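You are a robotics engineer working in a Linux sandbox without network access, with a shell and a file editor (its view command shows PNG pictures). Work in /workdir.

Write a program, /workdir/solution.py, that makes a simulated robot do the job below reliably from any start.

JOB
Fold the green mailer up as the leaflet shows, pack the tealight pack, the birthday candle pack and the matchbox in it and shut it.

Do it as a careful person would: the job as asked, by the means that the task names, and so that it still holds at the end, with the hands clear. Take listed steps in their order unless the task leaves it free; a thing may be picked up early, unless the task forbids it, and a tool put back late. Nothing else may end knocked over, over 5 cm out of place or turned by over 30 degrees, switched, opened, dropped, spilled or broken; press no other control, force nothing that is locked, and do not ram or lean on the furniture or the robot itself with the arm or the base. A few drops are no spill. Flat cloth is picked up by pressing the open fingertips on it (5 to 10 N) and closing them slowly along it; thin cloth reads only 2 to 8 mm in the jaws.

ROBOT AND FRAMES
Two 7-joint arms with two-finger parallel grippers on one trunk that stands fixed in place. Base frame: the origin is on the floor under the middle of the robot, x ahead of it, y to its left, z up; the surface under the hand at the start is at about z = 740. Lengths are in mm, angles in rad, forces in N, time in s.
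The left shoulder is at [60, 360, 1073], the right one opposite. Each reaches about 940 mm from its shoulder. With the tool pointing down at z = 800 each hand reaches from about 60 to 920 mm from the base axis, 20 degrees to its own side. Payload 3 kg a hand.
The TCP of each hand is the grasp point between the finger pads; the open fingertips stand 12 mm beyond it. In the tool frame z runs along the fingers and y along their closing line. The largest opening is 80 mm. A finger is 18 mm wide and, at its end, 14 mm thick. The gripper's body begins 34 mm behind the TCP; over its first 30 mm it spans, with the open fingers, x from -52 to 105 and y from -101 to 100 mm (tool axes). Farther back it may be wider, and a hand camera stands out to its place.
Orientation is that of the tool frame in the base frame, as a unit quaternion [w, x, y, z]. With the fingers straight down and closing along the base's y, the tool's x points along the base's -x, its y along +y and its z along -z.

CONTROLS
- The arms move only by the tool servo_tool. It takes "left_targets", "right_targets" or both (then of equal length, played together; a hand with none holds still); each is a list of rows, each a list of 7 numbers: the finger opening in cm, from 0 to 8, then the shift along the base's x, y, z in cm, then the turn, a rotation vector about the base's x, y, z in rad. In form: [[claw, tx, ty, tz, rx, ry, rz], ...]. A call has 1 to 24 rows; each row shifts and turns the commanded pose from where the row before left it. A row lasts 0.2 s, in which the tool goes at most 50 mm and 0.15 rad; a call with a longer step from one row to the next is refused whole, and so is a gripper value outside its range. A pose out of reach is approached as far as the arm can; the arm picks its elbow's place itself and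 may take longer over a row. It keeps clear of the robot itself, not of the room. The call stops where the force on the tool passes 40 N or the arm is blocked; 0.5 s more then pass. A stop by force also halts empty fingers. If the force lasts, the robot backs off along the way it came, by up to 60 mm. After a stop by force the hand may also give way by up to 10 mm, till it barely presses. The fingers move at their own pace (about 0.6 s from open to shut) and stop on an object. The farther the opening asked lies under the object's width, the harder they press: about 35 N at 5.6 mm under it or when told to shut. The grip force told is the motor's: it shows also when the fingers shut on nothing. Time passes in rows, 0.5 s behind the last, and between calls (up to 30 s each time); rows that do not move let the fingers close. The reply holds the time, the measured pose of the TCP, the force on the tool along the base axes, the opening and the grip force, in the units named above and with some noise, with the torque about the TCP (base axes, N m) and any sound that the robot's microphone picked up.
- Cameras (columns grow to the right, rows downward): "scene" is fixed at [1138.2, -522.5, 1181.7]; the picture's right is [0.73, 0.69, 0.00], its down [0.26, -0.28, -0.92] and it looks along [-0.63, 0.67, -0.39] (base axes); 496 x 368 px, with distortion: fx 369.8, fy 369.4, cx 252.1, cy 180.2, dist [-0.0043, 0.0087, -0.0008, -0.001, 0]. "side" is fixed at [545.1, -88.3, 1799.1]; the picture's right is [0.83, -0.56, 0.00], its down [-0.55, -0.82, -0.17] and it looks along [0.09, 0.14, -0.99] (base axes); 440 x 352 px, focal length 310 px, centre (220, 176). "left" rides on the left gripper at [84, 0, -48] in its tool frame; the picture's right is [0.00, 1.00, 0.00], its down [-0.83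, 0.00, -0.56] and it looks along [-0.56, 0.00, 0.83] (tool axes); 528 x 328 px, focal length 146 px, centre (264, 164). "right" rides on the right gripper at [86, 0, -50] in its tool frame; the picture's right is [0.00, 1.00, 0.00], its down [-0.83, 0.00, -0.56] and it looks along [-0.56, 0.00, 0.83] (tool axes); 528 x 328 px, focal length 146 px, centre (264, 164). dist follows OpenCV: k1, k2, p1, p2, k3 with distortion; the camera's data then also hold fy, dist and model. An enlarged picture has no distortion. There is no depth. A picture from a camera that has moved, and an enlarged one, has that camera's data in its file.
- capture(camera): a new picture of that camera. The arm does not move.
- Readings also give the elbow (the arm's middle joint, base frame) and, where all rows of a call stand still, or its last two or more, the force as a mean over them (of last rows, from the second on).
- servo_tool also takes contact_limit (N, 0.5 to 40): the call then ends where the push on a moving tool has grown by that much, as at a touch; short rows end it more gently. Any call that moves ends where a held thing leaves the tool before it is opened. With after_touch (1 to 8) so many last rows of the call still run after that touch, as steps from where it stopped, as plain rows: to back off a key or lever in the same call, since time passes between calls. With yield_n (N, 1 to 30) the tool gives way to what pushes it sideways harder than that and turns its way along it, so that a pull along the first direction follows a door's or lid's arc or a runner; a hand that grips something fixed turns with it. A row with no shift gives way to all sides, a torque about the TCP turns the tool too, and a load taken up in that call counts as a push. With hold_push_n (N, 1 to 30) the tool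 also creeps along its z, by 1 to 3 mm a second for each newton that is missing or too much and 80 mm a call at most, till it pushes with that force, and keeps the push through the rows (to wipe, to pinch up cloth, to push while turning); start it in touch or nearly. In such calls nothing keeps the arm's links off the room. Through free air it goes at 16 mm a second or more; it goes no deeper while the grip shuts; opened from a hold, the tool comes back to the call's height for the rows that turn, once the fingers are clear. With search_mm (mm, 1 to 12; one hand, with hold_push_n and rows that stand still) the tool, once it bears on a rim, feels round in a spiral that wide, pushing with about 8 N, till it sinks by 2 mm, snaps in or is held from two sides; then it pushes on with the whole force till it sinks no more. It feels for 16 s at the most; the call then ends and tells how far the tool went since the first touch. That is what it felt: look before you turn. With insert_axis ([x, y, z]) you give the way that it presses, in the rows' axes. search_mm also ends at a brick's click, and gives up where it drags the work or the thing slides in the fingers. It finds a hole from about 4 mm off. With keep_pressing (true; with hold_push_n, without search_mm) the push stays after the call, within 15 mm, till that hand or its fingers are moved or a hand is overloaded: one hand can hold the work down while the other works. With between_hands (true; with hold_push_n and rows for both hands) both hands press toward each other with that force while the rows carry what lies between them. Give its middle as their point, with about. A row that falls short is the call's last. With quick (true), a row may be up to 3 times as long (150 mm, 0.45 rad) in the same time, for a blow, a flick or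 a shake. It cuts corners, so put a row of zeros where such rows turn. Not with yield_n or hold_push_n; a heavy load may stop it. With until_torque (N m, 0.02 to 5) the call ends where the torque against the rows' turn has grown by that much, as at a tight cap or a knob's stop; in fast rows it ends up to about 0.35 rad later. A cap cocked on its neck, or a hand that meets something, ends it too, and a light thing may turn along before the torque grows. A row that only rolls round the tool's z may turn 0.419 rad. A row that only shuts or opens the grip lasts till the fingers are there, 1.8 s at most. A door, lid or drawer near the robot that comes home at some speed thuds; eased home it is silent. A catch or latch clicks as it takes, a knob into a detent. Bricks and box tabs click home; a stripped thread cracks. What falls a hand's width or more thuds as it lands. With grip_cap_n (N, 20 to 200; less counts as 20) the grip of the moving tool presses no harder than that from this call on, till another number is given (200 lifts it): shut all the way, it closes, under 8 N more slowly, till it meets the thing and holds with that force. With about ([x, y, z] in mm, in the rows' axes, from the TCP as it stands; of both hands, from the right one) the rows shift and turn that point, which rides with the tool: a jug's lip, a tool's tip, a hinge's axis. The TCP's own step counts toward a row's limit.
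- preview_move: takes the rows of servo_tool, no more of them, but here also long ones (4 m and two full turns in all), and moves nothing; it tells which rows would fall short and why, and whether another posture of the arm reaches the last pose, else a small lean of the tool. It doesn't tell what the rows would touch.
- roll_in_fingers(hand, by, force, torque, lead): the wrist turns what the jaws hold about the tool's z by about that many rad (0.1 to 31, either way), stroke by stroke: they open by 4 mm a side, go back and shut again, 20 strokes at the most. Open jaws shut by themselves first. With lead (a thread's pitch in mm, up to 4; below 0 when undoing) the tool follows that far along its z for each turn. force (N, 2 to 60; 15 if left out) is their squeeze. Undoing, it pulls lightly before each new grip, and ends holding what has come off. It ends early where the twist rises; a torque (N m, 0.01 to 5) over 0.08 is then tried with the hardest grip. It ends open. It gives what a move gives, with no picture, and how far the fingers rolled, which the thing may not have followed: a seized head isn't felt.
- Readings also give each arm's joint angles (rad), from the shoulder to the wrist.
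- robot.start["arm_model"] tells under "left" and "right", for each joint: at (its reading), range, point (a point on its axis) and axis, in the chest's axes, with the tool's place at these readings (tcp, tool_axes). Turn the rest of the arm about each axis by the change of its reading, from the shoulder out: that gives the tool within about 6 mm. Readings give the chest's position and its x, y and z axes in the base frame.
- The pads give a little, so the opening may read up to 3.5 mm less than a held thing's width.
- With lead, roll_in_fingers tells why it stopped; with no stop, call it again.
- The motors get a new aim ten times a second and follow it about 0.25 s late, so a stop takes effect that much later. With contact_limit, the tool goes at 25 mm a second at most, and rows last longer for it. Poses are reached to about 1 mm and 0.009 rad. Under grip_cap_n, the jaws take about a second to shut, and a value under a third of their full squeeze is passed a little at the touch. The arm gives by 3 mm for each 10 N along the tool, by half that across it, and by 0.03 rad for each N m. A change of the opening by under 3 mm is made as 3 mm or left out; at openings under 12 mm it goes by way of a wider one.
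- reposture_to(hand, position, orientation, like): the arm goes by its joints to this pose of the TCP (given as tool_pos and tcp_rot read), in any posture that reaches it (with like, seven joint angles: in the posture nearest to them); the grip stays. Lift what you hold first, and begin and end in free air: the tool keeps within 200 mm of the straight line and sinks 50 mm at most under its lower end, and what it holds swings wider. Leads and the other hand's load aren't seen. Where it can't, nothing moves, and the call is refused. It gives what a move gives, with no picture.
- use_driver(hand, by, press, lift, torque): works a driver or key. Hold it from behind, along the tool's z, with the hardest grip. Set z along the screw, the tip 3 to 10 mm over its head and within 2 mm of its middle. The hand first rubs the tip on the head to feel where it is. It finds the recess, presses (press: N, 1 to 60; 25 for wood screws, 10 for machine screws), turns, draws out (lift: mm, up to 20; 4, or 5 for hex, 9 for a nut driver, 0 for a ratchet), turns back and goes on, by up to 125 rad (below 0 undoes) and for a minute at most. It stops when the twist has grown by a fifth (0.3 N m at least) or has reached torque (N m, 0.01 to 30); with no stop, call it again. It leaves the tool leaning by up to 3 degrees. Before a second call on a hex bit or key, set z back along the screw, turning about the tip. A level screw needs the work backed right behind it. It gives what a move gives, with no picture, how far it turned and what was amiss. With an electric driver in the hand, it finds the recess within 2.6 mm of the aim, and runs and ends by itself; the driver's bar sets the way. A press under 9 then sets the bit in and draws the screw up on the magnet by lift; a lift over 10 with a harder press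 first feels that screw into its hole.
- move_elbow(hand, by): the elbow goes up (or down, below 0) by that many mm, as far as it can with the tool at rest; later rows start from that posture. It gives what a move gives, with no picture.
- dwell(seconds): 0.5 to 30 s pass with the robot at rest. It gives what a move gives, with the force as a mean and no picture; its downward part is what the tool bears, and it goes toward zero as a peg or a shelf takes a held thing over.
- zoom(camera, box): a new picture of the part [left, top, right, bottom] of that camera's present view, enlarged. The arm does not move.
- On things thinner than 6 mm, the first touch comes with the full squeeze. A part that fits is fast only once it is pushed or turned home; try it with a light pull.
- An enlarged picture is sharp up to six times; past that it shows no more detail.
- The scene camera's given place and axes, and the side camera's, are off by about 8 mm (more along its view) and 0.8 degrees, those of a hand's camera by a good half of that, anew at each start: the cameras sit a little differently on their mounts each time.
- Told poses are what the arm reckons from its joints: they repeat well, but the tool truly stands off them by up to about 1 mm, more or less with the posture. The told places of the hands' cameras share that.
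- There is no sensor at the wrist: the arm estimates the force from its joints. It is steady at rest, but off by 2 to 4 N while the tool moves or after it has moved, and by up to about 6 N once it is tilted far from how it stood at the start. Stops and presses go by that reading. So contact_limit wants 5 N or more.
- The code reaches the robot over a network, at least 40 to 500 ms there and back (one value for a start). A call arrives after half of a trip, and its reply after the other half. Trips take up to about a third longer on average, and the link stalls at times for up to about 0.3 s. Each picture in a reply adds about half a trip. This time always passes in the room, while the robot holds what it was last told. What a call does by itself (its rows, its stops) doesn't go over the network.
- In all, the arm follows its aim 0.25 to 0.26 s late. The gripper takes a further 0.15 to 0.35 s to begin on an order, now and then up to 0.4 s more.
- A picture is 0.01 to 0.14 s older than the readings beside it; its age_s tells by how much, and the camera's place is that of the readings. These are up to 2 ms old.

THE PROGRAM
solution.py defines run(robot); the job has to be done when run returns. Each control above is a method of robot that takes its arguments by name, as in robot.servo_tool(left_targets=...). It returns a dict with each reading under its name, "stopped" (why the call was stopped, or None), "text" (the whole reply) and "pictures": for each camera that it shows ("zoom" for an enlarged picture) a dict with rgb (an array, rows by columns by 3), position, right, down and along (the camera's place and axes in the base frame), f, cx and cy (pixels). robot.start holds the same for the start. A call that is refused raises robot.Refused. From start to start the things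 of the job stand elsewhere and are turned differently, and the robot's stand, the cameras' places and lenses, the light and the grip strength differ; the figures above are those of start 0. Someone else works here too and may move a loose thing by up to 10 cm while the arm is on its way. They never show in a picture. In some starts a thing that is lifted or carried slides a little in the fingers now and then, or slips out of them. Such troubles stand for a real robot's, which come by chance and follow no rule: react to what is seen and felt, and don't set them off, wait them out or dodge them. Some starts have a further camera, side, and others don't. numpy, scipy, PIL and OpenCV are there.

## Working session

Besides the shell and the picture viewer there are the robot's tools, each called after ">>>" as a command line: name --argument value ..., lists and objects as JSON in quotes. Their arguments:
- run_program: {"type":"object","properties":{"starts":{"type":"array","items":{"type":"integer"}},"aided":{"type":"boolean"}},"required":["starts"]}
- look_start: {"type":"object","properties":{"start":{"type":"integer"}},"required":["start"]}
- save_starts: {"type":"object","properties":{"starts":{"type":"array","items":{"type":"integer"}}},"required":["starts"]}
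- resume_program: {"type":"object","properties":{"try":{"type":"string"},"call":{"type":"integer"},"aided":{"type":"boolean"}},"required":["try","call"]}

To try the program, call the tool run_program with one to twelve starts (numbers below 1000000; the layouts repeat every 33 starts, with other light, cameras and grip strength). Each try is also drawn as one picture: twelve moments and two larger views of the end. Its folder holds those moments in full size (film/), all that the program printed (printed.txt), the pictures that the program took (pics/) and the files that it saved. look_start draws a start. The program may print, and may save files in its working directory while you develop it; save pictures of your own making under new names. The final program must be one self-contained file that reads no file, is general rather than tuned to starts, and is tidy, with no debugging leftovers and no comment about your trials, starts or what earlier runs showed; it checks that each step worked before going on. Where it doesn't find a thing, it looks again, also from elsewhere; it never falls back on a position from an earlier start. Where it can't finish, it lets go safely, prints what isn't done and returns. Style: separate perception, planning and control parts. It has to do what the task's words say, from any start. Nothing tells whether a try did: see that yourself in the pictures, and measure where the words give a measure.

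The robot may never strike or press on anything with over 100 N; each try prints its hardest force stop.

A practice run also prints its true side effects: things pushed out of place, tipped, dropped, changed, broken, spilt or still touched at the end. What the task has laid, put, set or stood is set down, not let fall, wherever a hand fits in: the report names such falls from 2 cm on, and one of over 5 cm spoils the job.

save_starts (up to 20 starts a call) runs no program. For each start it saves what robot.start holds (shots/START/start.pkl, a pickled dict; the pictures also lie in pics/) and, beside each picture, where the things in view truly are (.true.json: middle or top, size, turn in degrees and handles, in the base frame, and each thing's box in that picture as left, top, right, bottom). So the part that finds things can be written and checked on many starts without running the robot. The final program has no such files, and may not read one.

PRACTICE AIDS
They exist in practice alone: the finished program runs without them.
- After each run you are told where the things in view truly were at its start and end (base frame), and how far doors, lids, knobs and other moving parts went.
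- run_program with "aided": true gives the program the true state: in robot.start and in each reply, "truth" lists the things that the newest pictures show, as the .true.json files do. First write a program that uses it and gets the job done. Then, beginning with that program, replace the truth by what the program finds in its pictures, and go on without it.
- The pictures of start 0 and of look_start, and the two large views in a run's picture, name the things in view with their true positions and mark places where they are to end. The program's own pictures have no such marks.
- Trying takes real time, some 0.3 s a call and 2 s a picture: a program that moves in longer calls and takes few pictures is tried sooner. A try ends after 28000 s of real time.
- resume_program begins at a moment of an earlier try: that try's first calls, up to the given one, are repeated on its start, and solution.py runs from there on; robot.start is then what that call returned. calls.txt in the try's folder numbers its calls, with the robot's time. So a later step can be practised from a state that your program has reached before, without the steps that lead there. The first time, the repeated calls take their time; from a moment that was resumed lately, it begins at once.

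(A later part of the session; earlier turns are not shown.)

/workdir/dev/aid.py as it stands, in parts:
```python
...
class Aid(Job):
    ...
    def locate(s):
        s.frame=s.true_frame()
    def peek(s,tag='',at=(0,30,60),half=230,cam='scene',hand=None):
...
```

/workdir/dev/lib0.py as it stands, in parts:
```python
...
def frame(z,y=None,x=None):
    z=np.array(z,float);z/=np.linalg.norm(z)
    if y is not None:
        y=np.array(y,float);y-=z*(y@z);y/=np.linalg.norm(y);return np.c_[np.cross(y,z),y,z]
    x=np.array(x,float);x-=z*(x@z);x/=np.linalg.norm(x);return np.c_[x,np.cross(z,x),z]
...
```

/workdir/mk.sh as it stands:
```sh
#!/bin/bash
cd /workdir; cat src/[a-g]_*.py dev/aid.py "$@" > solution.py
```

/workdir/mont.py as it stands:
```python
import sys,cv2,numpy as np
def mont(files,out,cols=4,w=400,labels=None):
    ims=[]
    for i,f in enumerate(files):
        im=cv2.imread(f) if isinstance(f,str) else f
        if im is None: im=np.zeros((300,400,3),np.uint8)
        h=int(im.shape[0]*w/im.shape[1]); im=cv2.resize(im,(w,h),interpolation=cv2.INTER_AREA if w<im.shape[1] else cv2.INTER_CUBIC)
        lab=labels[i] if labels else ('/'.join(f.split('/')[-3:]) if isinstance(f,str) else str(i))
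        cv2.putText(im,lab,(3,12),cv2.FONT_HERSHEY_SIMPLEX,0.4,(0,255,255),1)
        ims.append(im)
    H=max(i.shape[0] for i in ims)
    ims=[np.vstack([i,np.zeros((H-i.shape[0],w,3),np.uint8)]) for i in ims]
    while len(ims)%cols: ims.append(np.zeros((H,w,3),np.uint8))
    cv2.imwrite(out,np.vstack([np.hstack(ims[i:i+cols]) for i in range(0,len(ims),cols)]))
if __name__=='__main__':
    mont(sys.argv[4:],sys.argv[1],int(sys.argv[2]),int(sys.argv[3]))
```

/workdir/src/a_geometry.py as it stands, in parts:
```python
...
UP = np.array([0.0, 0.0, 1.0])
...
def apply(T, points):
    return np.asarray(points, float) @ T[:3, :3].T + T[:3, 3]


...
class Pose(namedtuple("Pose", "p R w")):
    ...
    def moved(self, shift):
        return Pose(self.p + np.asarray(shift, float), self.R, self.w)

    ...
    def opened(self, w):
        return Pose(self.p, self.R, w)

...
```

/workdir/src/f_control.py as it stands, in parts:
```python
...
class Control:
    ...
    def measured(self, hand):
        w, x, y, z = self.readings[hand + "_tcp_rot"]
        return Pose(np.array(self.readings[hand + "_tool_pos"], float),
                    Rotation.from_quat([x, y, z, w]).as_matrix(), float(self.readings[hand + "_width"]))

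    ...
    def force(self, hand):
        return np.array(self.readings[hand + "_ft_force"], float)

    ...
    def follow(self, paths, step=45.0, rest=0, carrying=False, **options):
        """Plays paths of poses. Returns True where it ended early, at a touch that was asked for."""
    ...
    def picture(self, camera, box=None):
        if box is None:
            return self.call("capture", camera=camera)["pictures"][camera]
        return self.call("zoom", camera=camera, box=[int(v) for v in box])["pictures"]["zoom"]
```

>>> run_program --starts '[8]' --aided true

```text
start 8: the program ran to its end; ended at 98 s after 70 calls; force stops 0; side effects: none; picture: runs/051_start8/film.png
truly, at the start (base frame, mm): green mailer middle [536.0, 137.0, 741.0], turned -71.0 degrees; tealight pack middle [744.0, -168.0, 749.0], turned 167.0 degrees; green mailer inside top [540.0, 139.0, 743.0], turned -71.0 degrees; birthday candle pack middle [743.0, -15.0, 748.0], turned 124.0 degrees; matchbox middle [812.0, 34.0, 748.0], turned 137.0 degrees; green mailer left back ear middle [586.0, 272.0, 741.0], turned to 0.0 degrees (shut 90.0, open 0.0); green mailer left wall top middle [486.0, 286.0, 741.0], turned to 0.0 degrees (shut 90.0, open 0.0); green mailer left outer wall middle [498.0, 252.0, 741.0], turned to -0.0 degrees (shut 90.0, open 0.0); green mailer left inner wall middle [475.0, 319.0, 741.0], turned to 0.0 degrees (shut 90.0, open 0.0); green mailer left lid wing middle [676.0, 292.0, 741.0], turned to 0.0 degrees (shut 90.0, open 0.0); green mailer back wall middle [623.0, 167.0, 741.0], turned to -0.0 degrees (shut 90.0, open 0.0); green mailer right inner wall middle [598.0, -45.0, 741.0], turned to 0.0 degrees (shut 90.0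, open 0.0); green mailer left front ear middle [415.0, 214.0, 741.0], turned to -0.0 degrees (shut 90.0, open 0.0); green mailer right wall top middle [587.0, -11.0, 741.0], turned to 0.0 degrees (shut 90.0, open 0.0); green mailer lid middle [708.0, 196.0, 741.0], turned to -0.0 degrees (shut 90.0, open 0.0); green mailer right outer wall middle [575.0, 23.0, 741.0], turned to -0.0 degrees (shut 90.0, open 0.0)
truly, at the end (base frame, mm): green mailer middle [536.0, 141.0, 741.0], turned -71.0 degrees; tealight pack middle [744.0, -168.0, 749.0], turned 167.0 degrees; green mailer inside top [540.0, 143.0, 743.0], turned -71.0 degrees; birthday candle pack middle [743.0, -15.0, 748.0], turned 124.0 degrees; matchbox middle [812.0, 34.0, 748.0], turned 137.0 degrees; green mailer right inner wall middle [564.0, 60.0, 813.0], turned to 92.1 degrees (shut 90.0, open 0.0); green mailer right wall top middle [574.0, 31.0, 804.0], turned to 11.3 degrees (shut 90.0, open 0.0); green mailer right outer wall middle [569.0, 45.0, 771.0], turned to 64.7 degrees (shut 90.0, open 0.0); green mailer left outer wall middle [497.0, 256.0, 742.0], turned to 0.4 degrees (shut 90.0, open 0.0); green mailer right front ear middle [487.0, 7.0, 742.0], turned to 0.0 degrees (shut 90.0, open 0.0); green mailer right back ear middle [657.0, 66.0, 742.0], turned to 0.0 degrees (shut 90.0, open 0.0); green mailer left wall top middle [485.0, 290.0, 742.0], turned to -0.0 degrees (shut 90.0, open 0.0); green mailer left front ear middle [414.0, 217.0, 742.0], turned to 0.5 degrees (shut 90.0, open 0.0); green mailer left back ear middle [585.0, 276.0, 742.0], turned to 0.5 degrees (shut 90.0, open 0.0); green mailer front wall middle [450.0, 112.0, 742.0], turned to 0.2 degrees (shut 90.0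, open 0.0); green mailer back wall middle [623.0, 171.0, 741.0], turned to -0.0 degrees (shut 90.0, open 0.0)
truly, parts that move: green mailer left back ear turns from 90 (shut) to 0 (open) degrees: 0 at the start, 0 to 0.5 on the way, 0.5 at the end; green mailer left wall top turns from 90 (shut) to 0 (open) degrees: 0 at the start, 0 to 0 on the way, -0 at the end; green mailer left outer wall turns from 90 (shut) to 0 (open) degrees: -0 at the start, -0 to 0.6 on the way, 0.4 at the end; green mailer left inner wall turns from 90 (shut) to 0 (open) degrees: 0 at the start, 0 to 0 on the way, 0 at the end; green mailer left lid wing turns from 90 (shut) to 0 (open) degrees: 0 at the start, 0 to 0.5 on the way, 0.5 at the end; green mailer back wall turns from 90 (shut) to 0 (open) degrees: -0 at the start, -0 to -0 on the way, -0 at the end; green mailer right inner wall turns from 90 (shut) to 0 (open) degrees: 0 at the start, 0 to 154 on the way, 92.1 at the end; green mailer left front ear turns from 90 (shut) to 0 (open) degrees: -0 at the start, -0 to 0.5 on the way, 0.5 at the end
plan (0, {'work': 'right', 'hold': 'left'}, 1.01) 0.5s
#15 caught | inner+=19 top+=19 | box [-8.1  0.3  1. ] 0 0 | l[ 1.6  0.4 18. ] r[ 8.  -1.6  1.2] w 79.9 79.2
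#24 carried | outer-=1 inner+=22 top+=5 outer+=83 | box [-4.6  1.3  2. ] 0 0 | l[-3.5  2.  16.9] r[ 6.8 -2.7  3.3] w 79.9 2.8
plan (0, {'work': 'right', 'hold': 'left'}, 1.05) 0.2s
#40 pushing | outer-=1 inner+=54 top+=14 outer+=98 | box [0.3 0.3 1. ] 0 0 | l[-0.   0.2 15.3] r[-0.8 -3.9  5.9] w 79.9 60.3
#43 backed | outer-=1 inner+=39 top+=10 outer+=115 | box [0.3 0.3 1. ] 0 0 | l[ 0.   0.3 15.8] r[ 0.2 -2.3 -2.8] w 79.9 59.8
#46 over | inner+=115 top+=24 outer+=100 | box [ 1.3 -0.   1. ] 0 0 | l[-1.9 -0.5 16.6] r[ 1.6 -1.4  1.6] w 79.9 41.9
#49 closing | inner+=147 top+=22 outer+=93 | box [ 1.3 -0.   1. ] 0 0 | l[-0.2  0.2 15.4] r[ 0.  -0.9  0.2] w 79.9 13.9
#52 z25 | inner+=148 top+=21 outer+=92 | box [ 1.3 -0.   1. ] 0 0 | l[-0.4  0.3 15.4] r[ 0.2 -0.9  3.1] w 79.9 13.7
#55 z22 | inner+=148 top+=21 outer+=93 | box [ 1.3 -0.   1. ] 0 0 | l[-0.4  0.1 15.5] r[ 0.5 -2.6  7.2] w 79.9 13.9
#58 z19 | inner+=148 top+=20 outer+=93 | box [ 1.3 -0.   1. ] 0 0 | l[-0.5  0.3 15.2] r[ 1.5 -6.2 13.3] w 79.9 14.1
#61 z16 | inner+=148 top+=20 outer+=93 | box [ 1.3 -0.   1. ] 0 0 | l[-0.4  0.1 14.6] r[ 1.7 -6.8 19. ] w 79.9 14.1
#64 shut | inner+=154 top+=26 outer+=92 | box [0.3 0.3 1. ] 0 0 | l[ 0.   0.4 14.7] r[ 3.2 -7.  20.3] w 79.9 6.3
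#70 done | inner+=92 top+=11 outer+=65 | box [0.3 0.3 1. ] 0 0 | l[1.6 0.1 0.9] r[-1.1 -0.9  0.6] w 79.9 30.2
```

```bash
cd /workdir && cat > dev/x5.py <<'E'
def main(j):
    j.locate();c=j.control;P=c.aim['right'].opened(14);c.aim['left']=c.aim['left'].opened(0);X=j.frame[:3,0];Y=j.frame[:3,1]
    def show(t):
        c.picture('right');print(t,apply(np.linalg.inv(j.frame),c.measured('right').p),{k:j.tfolds.get(k) for k in('outer+','top+','inner+','front','back')},j.frame[:3,:3].T@c.force('right'),c.readings['right_width'],apply(np.linalg.inv(j.frame),j.T['green mailer']['centre']))
    for w,x,y,d in((22,4,0,0),(22,4,-17,0),(22,4,-17,7),(22,4,-17,10),(22,2,-17,10),(22,0,-17,10),(18,-2,-17,10),(18,-2,-17,13),(18,-2,-17,16),(13,0,-17,16),(0,2,-17,16),(24,2,-17,16)):
        c.follow({'right':[P.moved(-UP*d+X*x+Y*y).opened(w)]},step=1.5,rest=3);show((w,x,y,d))
    c.follow({'right':[P.moved(UP*60).opened(24)]},step=10);j.peek('up')
E
./mk.sh dev/x5.py
```

```text
(no output)
```

>>> resume_program --try "042_start8" --call 189 --aided true

```text
start 8: the program ran to its end; ended at 406 s after 30 calls; force stops 0; side effects: parcel left dust is still touched; picture: runs/052_start8/film.png
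truly, at the start (base frame, mm): green mailer middle [536.0, 137.0, 741.0], turned -71.0 degrees; tealight pack middle [744.0, -168.0, 749.0], turned 167.0 degrees; green mailer inside top [540.0, 139.0, 743.0], turned -71.0 degrees; birthday candle pack middle [743.0, -15.0, 748.0], turned 124.0 degrees; matchbox middle [812.0, 34.0, 748.0], turned 137.0 degrees; green mailer left back ear middle [586.0, 272.0, 741.0], turned to 0.0 degrees (shut 90.0, open 0.0); green mailer left wall top middle [486.0, 286.0, 741.0], turned to 0.0 degrees (shut 90.0, open 0.0); green mailer left outer wall middle [498.0, 252.0, 741.0], turned to -0.0 degrees (shut 90.0, open 0.0); green mailer left inner wall middle [475.0, 319.0, 741.0], turned to 0.0 degrees (shut 90.0, open 0.0); green mailer left lid wing middle [676.0, 292.0, 741.0], turned to 0.0 degrees (shut 90.0, open 0.0); green mailer back wall middle [623.0, 167.0, 741.0], turned to -0.0 degrees (shut 90.0, open 0.0); green mailer right inner wall middle [598.0, -45.0, 741.0], turned to 0.0 degrees (shut 90.0, open 0.0); green mailer left front ear middle [415.0, 214.0, 741.0], turned to -0.0 degrees (shut 90.0, open 0.0); green mailer right wall top middle [587.0, -11.0, 741.0], turned to 0.0 degrees (shut 90.0, open 0.0); green mailer lid middle [708.0, 196.0, 741.0], turned to -0.0 degrees (shut 90.0, open 0.0); green mailer right outer wall middle [575.0, 23.0, 741.0], turned to -0.0 degrees (shut 90.0, open 0.0)
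truly, at the end (base frame, mm): green mailer middle [524.0, 132.0, 742.0], turned -74.0 degrees; tealight pack middle [744.0, -168.0, 749.0], turned 167.0 degrees; green mailer inside top [527.0, 133.0, 743.0], turned -74.0 degrees; birthday candle pack middle [743.0, -15.0, 748.0], turned 124.0 degrees; matchbox middle [812.0, 34.0, 748.0], turned 137.0 degrees; green mailer left lid wing middle [571.0, 248.0, 864.0], turned to 25.8 degrees (shut 90.0, open 0.0); green mailer right inner wall middle [550.0, 36.0, 808.0], turned to 72.8 degrees (shut 90.0, open 0.0); green mailer right back ear middle [586.0, 56.0, 777.0], turned to 78.6 degrees (shut 90.0, open 0.0); green mailer right wall top middle [559.0, 7.0, 795.0], turned to 38.7 degrees (shut 90.0, open 0.0); green mailer right lid wing middle [636.0, 58.0, 861.0], turned to -1.5 degrees (shut 90.0, open 0.0); green mailer right outer wall middle [553.0, 27.0, 767.0], turned to 50.5 degrees (shut 90.0, open 0.0); green mailer right front ear middle [512.0, 36.0, 776.0], turned to 80.9 degrees (shut 90.0, open 0.0); green mailer lid middle [608.0, 155.0, 860.0], turned to -6.9 degrees (shut 90.0, open 0.0); green mailer left back ear middle [537.0, 234.0, 776.0], turned to 67.9 degrees (shut 90.0, open 0.0); green mailer back wall middle [586.0, 149.0, 774.0], turned to 79.9 degrees (shut 90.0, open 0.0); green mailer tuck flap middle [634.0, 163.0, 942.0], turned to -4.3 degrees (shut 90.0, open 0.0)
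truly, parts that move: green mailer left back ear turns from 90 (shut) to 0 (open) degrees: 0 at the start, 0 to 67.9 on the way, 67.9 at the end; green mailer left wall top turns from 90 (shut) to 0 (open) degrees: 0 at the start, 0 to 0 on the way, 0 at the end; green mailer left outer wall turns from 90 (shut) to 0 (open) degrees: -0 at the start, -0 to -0 on the way, -0 at the end; green mailer left inner wall turns from 90 (shut) to 0 (open) degrees: 0 at the start, 0 to 0 on the way, 0 at the end; green mailer left lid wing turns from 90 (shut) to 0 (open) degrees: 0 at the start, 0 to 28.9 on the way, 25.8 at the end; green mailer back wall turns from 90 (shut) to 0 (open) degrees: -0 at the start, -0 to 82.8 on the way, 79.9 at the end; green mailer right inner wall turns from 90 (shut) to 0 (open) degrees: 0 at the start, 0 to 123.2 on the way, 72.8 at the end; green mailer left front ear turns from 90 (shut) to 0 (open) degrees: -0 at the start, -0 to -0 on the way, -0 at the end
(22, 4, 0, 0) [85.6 17.4 42.2] {'outer+': 90.3, 'top+': 45.4, 'inner+': 122.5, 'front': 80.8, 'back': 81.7} [-4.7 -1.6  0.9] 22.3 [ 1.2 -0.3  2. ]
(22, 4, -17, 0) [85.5  0.5 42.5] {'outer+': 90.4, 'top+': 52.7, 'inner+': 121.6, 'front': 81.2, 'back': 81.7} [-3.2  1.8  1.6] 22.3 [-1.7 -6.7  4. ]
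(22, 4, -17, 7) [86.1  1.6 38.7] {'outer+': 90.4, 'top+': 53.5, 'inner+': 120.8, 'front': 81.6, 'back': 81.7} [-3.   2.3  7.4] 22.1 [-1.4 -5.8  2. ]
(22, 4, -17, 10) [85.9  1.9 37.3] {'outer+': 90.4, 'top+': 54.5, 'inner+': 120.1, 'front': 81.7, 'back': 81.7} [-1.   1.5 11.1] 22.1 [-2.4 -5.5  1. ]
(22, 2, -17, 10) [85.2  2.1 37. ] {'outer+': 90.4, 'top+': 55.8, 'inner+': 118.8, 'front': 81.9, 'back': 81.8} [ 1.4 -0.7 12.9] 22.0 [-2.4 -5.5  1. ]
(22, 0, -17, 10) [83.9  2.1 36.9] {'outer+': 90.5, 'top+': 57.3, 'inner+': 116.8, 'front': 81.9, 'back': 81.8} [ 3.3  0.3 11. ] 21.8 [-3.6 -6.2  1. ]
(18, -2, -17, 10) [82.3  1.6 36.7] {'outer+': 90.5, 'top+': 59.2, 'inner+': 116.5, 'front': 82.1, 'back': 81.9} [ 4.1 -0.  10.2] 18.1 [-3.6 -6.2  1. ]
(18, -2, -17, 13) [81.8  1.6 36.3] {'outer+': 90.5, 'top+': 64.0, 'inner+': 111.4, 'front': 82.3, 'back': 82.2} [ 4.9 -2.  15.6] 18.1 [-3.6 -6.2  1. ]
(18, -2, -17, 16) [81.7  1.8 36.1] {'outer+': 90.5, 'top+': 67.5, 'inner+': 107.6, 'front': 82.6, 'back': 82.5} [ 5.5 -6.1 22.3] 18.1 [-4.6 -5.9  1. ]
(13, 0, -17, 16) [81.3  1.9 36. ] {'outer+': 90.4, 'top+': 68.6, 'inner+': 108.7, 'front': 82.8, 'back': 82.7} [-0.5 -2.6 18.5] 13.4 [-4.6 -5.9  1. ]
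(0, 2, -17, 16) [81.6  2.  36. ] {'outer+': 90.0, 'top+': 69.1, 'inner+': 111.0, 'front': 82.8, 'back': 82.7} [-5.2 -0.2 17.1] 9.7 [-4.6 -5.9  1. ]
(24, 2, -17, 16) [81.7  3.1 36.9] {'outer+': 89.5, 'top+': 61.4, 'inner+': 108.3, 'front': 82.8, 'back': 81.9} [-1.3 -0.7 -0.1] 24.5 [-3.1 -4.3  2. ]
#30 up | inner+=73 outer+=50 be+=79 wing-=26 top+=39 fe+=81 back=80 wing+=-2 be-=68 lid=-7 front=83? tuck=-4 | box [-0.6 -2.9  2. ] 0 0 | l[ 1.1 -0.4  4. ] r[-3.  -1.9 -0.9] w 2.8 24.4
```

```bash
cd /workdir; ls; wc -l src/*.py dev/*.py; cat mk.sh last.sh
```

```text
dev
last.sh
mk.sh
mont.py
pics
runs
shots
solution.py
src
start0
  204 src/a_geometry.py
  111 src/b_arm.py
  288 src/d_moves.py
  158 src/e_planner.py
   93 src/f_control.py
   42 src/g_job.py
   62 dev/aid.py
    8 dev/chk.py
   22 dev/e1.py
   26 dev/e10.py
   20 dev/e11.py
   16 dev/e2.py
   17 dev/e3.py
   28 dev/e4.py
   16 dev/e5.py
   18 dev/e6.py
   32 dev/e7.py
   20 dev/e8.py
   28 dev/e9.py
   36 dev/exp.py
   79 dev/geo.py
   41 dev/kin.py
  105 dev/lib0.py
   70 dev/off.py
   55 dev/old_ear.py
   26 dev/seq.py
   12 dev/util.py
    2 dev/x1.py
   15 dev/x2.py
    4 dev/x3.py
    4 dev/x4.py
    7 dev/x5.py
    6 dev/x6.py
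 1671 total
#!/bin/bash
cd /workdir; cat src/[a-g]_*.py dev/aid.py "$@" > solution.py
#!/bin/bash
# usage: last.sh cols width [n pics] [run dir]
cd /workdir; d=${4:-$(ls -d runs/* | tail -1)}; echo $d
python3 mont.py /tmp/m.png ${1:-3} ${2:-450} $(ls $d/pics/*zoom.png | tail -${3:-12})
```

```bash
cd /workdir; cat src/a_geometry.py src/b_arm.py
```

```text
"""Folds the green mailer, packs the three small packs into it and shuts it.

Parts: geometry and models, perception, planning, control, and the job itself.
Lengths are in mm and angles in degrees, except for joint angles (rad).
The mailer frame has its origin on the table under the middle of the box's
base, x along its long side, y towards the lid and z up.
"""
import itertools
import math
import re
from collections import namedtuple

import cv2
import numpy as np
from scipy import ndimage, optimize
from scipy.spatial.transform import Rotation

HANDS = ("left", "right")
TABLE_Z = 740.0
UP = np.array([0.0, 0.0, 1.0])


class Failure(Exception):
    """A step that cannot be done or did not work."""


# ----------------------------------------------------------------- geometry

def turn(axis, degrees):
    axis = np.eye(3)["xyz".index(axis)] if isinstance(axis, str) else unit(axis)
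    return Rotation.from_rotvec(axis * math.radians(degrees)).as_matrix()


def unit(v):
    return np.asarray(v, float) / np.linalg.norm(v)


def heading(degrees):
    return np.array([math.cos(math.radians(degrees)), math.sin(math.radians(degrees)), 0.0])


def cos_sin(degrees):
    return math.cos(math.radians(degrees)), math.sin(math.radians(degrees))


def rigid(R=np.eye(3), p=(0, 0, 0)):
    T = np.eye(4)
    T[:3, :3], T[:3, 3] = R, p
    return T


def apply(T, points):
    return np.asarray(points, float) @ T[:3, :3].T + T[:3, 3]


def on_table(x, y, yaw):
    return rigid(turn("z", yaw), (x, y, TABLE_Z))


def yaw_of(T):
    return math.degrees(math.atan2(T[1, 0], T[0, 0]))


def wrap(degrees):
    return (degrees + 180.0) % 360.0 - 180.0


def ramp(x, *knots):
    """Piecewise linear function through the knots (x, value)."""
    return float(np.interp(x, *zip(*knots)))


def inside(polygon, points):
    """Signed distance of points to a polygon in the plane, positive within."""
    outline = np.asarray(polygon, np.float32)
    return np.array([cv2.pointPolygonTest(outline, (float(x), float(y)), True)
                     for x, y in np.asarray(points)[:, :2]])


def along_outline(polygon, spacing):
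    corners = np.asarray(polygon, float)
    parts = []
    for a, b in zip(corners, np.roll(corners, -1, 0)):
        n = max(1, round(np.linalg.norm(b - a) / spacing))
        parts.append(a + (b - a) * np.arange(n)[:, None] / n)
    return np.vstack(parts)


def within_outline(polygon, spacing, margin=0.0):
    low, high = np.min(polygon, 0), np.max(polygon, 0)
    axes = [np.linspace(a, b, 2 * max(1, round((b - a) / spacing)) + 1)[1::2] for a, b in zip(low, high)]
    grid = np.stack(np.meshgrid(*axes), -1).reshape(-1, 2)
    return grid[inside(polygon, grid) > margin]


def at_height(points, z):
    return np.c_[points, np.full(len(points), float(z))]


class Pose(namedtuple("Pose", "p R w")):
    """Place and axes of a tool, and the opening of its jaws."""

    def moved(self, shift):
        return Pose(self.p + np.asarray(shift, float), self.R, self.w)

    def backed(self, distance):
        return self.moved(-distance * self.R[:, 2])

    def opened(self, w):
        return Pose(self.p, self.R, w)

    def under(self, T):
        return Pose(apply(T, self.p), T[:3, :3] @ self.R, self.w)

    def mirrored(self):
        flip = np.diag([-1.0, 1.0, 1.0])
        return Pose(flip @ self.p, flip @ self.R @ np.diag([1.0, -1.0, 1.0]), self.w)

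    def steps_to(self, other, shift, angle):
        """How many equal steps of at most that shift and angle (rad) lead to the other pose."""
        turned = Rotation.from_matrix(other.R @ self.R.T).magnitude()
        return max(1, math.ceil(max(np.linalg.norm(other.p - self.p) / shift, turned / angle) - 1e-6))

    def towards(self, other, part):
        vector = Rotation.from_matrix(other.R @ self.R.T).as_rotvec()
        R = Rotation.from_rotvec(vector * part).as_matrix() @ self.R
        return Pose(self.p + (other.p - self.p) * part, R, other.w)


def subdivide(paths, shift, angle):
    """Cuts paths of poses that are played together into short steps; the first poses are left out."""
    length = max(len(path) for path in paths.values())
    padded = {key: list(path) + [path[-1]] * (length - len(path)) for key, path in paths.items()}
    steps = {key: [] for key in paths}
    for i in range(1, length):
        n = max(path[i - 1].steps_to(path[i], shift, angle) for path in padded.values())
        for key, path in padded.items():
            steps[key] += [path[i - 1].towards(path[i], (k + 1) / n) for k in range(n)]
    return steps


# ------------------------------------------------------- model of the mailer

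CARD = 3.0
Panel = namedtuple("Panel", "parent hinge axis outline")


def rectangle(x0, x1, y0, y1):
    return [(x0, y0), (x1, y0), (x1, y1), (x0, y1)]


def mailer_panels():
    """The panels of the flat blank; the names of the side panels end in the sign of their x."""
    ear = [(85, 61.5), (137, 61.5), (139, 64), (139, 106), (115, 119.5), (85, 121)]
    wing = [(77, 126), (87, 128.5), (98, 134), (109, 143), (116, 153), (122, 167), (128, 189),
            (131, 211), (77, 231)]
    tuck = [(72, 238.6), (72, 277), (69, 287), (62, 294), (52, 297)]
    notch = [(-11, -123.4), (-8, -116), (0, -112.4), (8, -116), (11, -123.4)]
    panels = {
        "base": Panel(None, None, None, rectangle(-88.3, 88.3, -59, 59)),
        "front": Panel("base", (0, -59), (-1, 0), [(-85, -123.4)] + notch + [(85, -123.4), (85, -59), (-85, -59)]),
        "back": Panel("base", (0, 59), (1, 0), rectangle(-85, 85, 59, 124)),
        "lid": Panel("back", (0, 124), (1, 0), rectangle(-77, 77, 124, 238.6)),
        "tuck": Panel("lid", (0, 238.6), (1, 0), tuck + [(-x, y) for x, y in tuck[::-1]]),
    }
    for side, g in (("+", 1), ("-", -1)):
        for name, parent, x, outline in (
                ("front_ear", "front", 85, [(x, -y) for x, y in ear]),
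                ("back_ear", "back", 85, ear),
                ("outer", "base", 88.3, rectangle(88.3, 153.2, -60.5, 60.5)),
                ("top", "outer" + side, 153.2, rectangle(153.2, 160, -56, 56)),
                ("inner", "top" + side, 160, [(160, -56), (222, -53), (222, 53), (160, 56)]),
                ("wing", "lid", 77, wing)):
            panels[name + side] = Panel(parent, (g * x, 0), (0, -g), [(g * x, y) for x, y in outline])
    return panels


PANELS = mailer_panels()
PANEL_POINTS = {name: at_height(np.vstack([along_outline(p.outline, 12), within_outline(p.outline, 20)]), CARD / 2)
                for name, p in PANELS.items()}


def panel_frames(folds):
    """For each panel, the motion from the flat blank to its place with these fold angles."""
    frames = {"base": np.eye(4)}
    for name, panel in PANELS.items():
        if panel.parent:
            c, s = cos_sin(folds.get(name, 0.0))
            ax, ay = panel.axis
            K = np.array([[0, 0, ay], [0, 0, -ax], [-ay, ax, 0]], float)
            R = np.eye(3) + s * K + (1 - c) * K @ K
            hinge = np.array([*panel.hinge, CARD / 2])
            frames[name] = frames[panel.parent] @ rigid(R, hinge - R @ hinge)
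    return frames


def mailer_points(folds):
    return np.vstack([apply(T, PANEL_POINTS[name]) for name, T in panel_frames(folds).items()])


def other_side(name):
    return name.translate(str.maketrans("+-", "-+"))


# ---------------------------------------------------------- model of an arm

TIP = 12.0
FINGER = 14.0
HAND_BALLS = np.array(
    [(0, y, z, r) for y in (-76, -38, 0, 38, 76) for z, r in ((-56, 27), (-80, 31))]
    + [(-34, 0, -52, 22), (-34, 0, -70, 22), (94, 0, -62, 22), (58, 0, -80, 22), (0, 0, -125, 48), (0, 0, -165, 48)]
    + [(0, y, -16, 20) for y in (-45, 0, 45)], float)


class Arm:
    """Kinematics of one arm, for many postures at once, and balls that cover it."""

    def __init__(self, start, hand):
        model = start["arm_model"][hand]
        chest = rigid(np.array(start["chest axes"], float).T, start["chest position"])
        self.rest = np.array(model["at"], float)
        self.low, self.high = np.array(model["range"], float).T
        self.point = apply(chest, model["point"])
        self.axis = np.array([unit(chest[:3, :3] @ a) for a in model["axis"]])
        axes = Rotation.from_matrix(np.array(model["tool_axes"], float).T).as_matrix()
        self.tool = chest @ rigid(axes, model["tcp"])
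        self.cross = np.array([np.cross(np.eye(3), a) for a in self.axis])
        self.sign = 1 if hand == "right" else -1
        balls = self.cover()
        self.link = np.array([b[0] for b in balls])
        self.centre = np.array([b[1] for b in balls])
        self.radius = np.array([b[2] for b in balls], float)

    def cover(self):
        shoulder, elbow, wrist = self.point[1], self.point[3], self.point[5]
        fore = self.axis[4] * np.sign(self.axis[4] @ (wrist - elbow))
        side, across = self.axis[5] * self.sign, np.cross(fore, self.axis[5])
        z = self.tool[:3, 2]
        flange = self.tool[:3, 3] - 207 * z
        balls = [(0, shoulder - UP * t, 85) for t in (0, 120, 240)]
        balls += [(2, shoulder + unit(self.point[2] - shoulder) * t, 70) for t in (100, 200, 280)]
        balls += [(3, elbow + self.axis[3] * t, 66) for t in (-55, 0, 55)]
        balls += [(4, wrist - fore * t + side * y, r) for t, y, r in (
            (330, 0, 60), (280, 0, 60), (230, 0, 60), (180, 25, 58), (135, 58, 50), (90, 85, 42), (55, 92, 40), (0, 55, 56))]
        balls += [(4, wrist + 20 * d + 100 * side, 35) for d in (fore, -fore, across, -across)]
        balls += [(5, wrist + unit(flange - wrist) * t + side * y, 56) for t, y in ((0, 5), (0, -35), (44, -25))]
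        balls += [(5, flange + z * t, 50) for t in (-38, 0)]
        fittings = [(-46, -46 * self.sign, -122, 32), (0, 60 * self.sign, -112, 18), (0, 90 * self.sign, -112, 18)]
        return balls + [(6, apply(self.tool, b[:3]), b[3]) for b in list(HAND_BALLS) + fittings]

    def links(self, q):
        d = (np.atleast_2d(q) - self.rest)[:, :, None, None]
        steps = np.zeros(d.shape[:2] + (4, 4))
        steps[..., :3, :3] = np.eye(3) + np.sin(d) * self.cross + (1 - np.cos(d)) * (self.cross @ self.cross)
        steps[..., :3, 3] = self.point - np.einsum("njab,jb->nja", steps[..., :3, :3], self.point)
        steps[..., 3, 3] = 1
        for j in range(1, 7):
            steps[:, j] = steps[:, j - 1] @ steps[:, j]
        return steps

    def pose(self, q, w=0.0):
        T = self.links(q)[0, 6] @ self.tool
        return Pose(T[:3, 3], T[:3, :3], w)

    def balls(self, q):
        T = self.links(q)[:, self.link]
        return np.einsum("nkab,kb->nka", T[..., :3, :3], self.centre) + T[..., :3, 3]

    def solve(self, q, pose, rounds):
        """Moves the postures q to a pose by least joint motion, as the robot's controller does."""
        for i in range(rounds + 1):
            T = self.links(q)
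            tool = T[:, 6] @ self.tool
            error = np.c_[(pose.p - tool[:, :3, 3]) / 300,
                          Rotation.from_matrix(pose.R @ tool[:, :3, :3].transpose(0, 2, 1)).as_rotvec()]
            size = np.linalg.norm(error, axis=1)
            if i == rounds or size.max() < 1e-3:
                return q, size < 0.01
            axis = np.einsum("njab,jb->nja", T[..., :3, :3], self.axis)
            point = np.einsum("njab,jb->nja", T[..., :3, :3], self.point) + T[..., :3, 3]
            J = np.concatenate([np.cross(axis, tool[:, None, :3, 3] - point) / 300, axis], 2)
            error *= np.minimum(1, 0.4 / np.maximum(size, 1e-9))[:, None]
            weights = np.linalg.solve(J.transpose(0, 2, 1) @ J + 1e-3 * np.eye(6), error[..., None])
            q = np.clip(q + (J @ weights)[..., 0], self.low, self.high)

    def postures(self, pose):
        """Distinct postures with the elbow up that reach a pose."""
        offset = pose.p - self.point[0]
        bearing = math.atan2(offset[1], offset[0]) * self.axis[0][2]
        seeds = np.array([(bearing + swing, 0.3, -swing, 1.9, twist, 1.1, spin)
                          for swing in np.linspace(-1.5, 1.5, 7) for twist in (-1.4, 0, 1.4)
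                          for spin in (-2.8, -0.8, 1.2)])
        q, reached = self.solve(seeds, pose, 30)
        found = []
        for posture in q[reached]:
            if all(np.abs(posture - other).max() > 0.2 for other in found):
                found.append(posture)
        return np.array(found).reshape(-1, 7)

    def freedom(self, q):
        """Distance of each posture from the joints' limits and from the stretched elbow."""
        return np.minimum(np.minimum(q - self.low, (self.high - q) * [1, 1, 1, 2.5, 1, 1, 1]).min(-1), q[..., 3] - 0.65)

    def own_gap(self, balls):
        near, far = self.link == 6, (self.link <= 3) | ((self.link == 4) & (self.radius >= 58))
        return gap(balls[..., near, :], self.radius[near], balls[..., far, :], self.radius[far])


def gap(centres_a, radii_a, centres_b, radii_b):
    """Least distance between two sets of balls; leading axes are kept."""
    squares = ((centres_a ** 2).sum(-1)[..., :, None] + (centres_b ** 2).sum(-1)[..., None, :]
               - 2 * centres_a @ np.swapaxes(centres_b, -1, -2))
    return (np.sqrt(np.maximum(squares, 0)) - radii_a[:, None] - radii_b).min((-1, -2))
```

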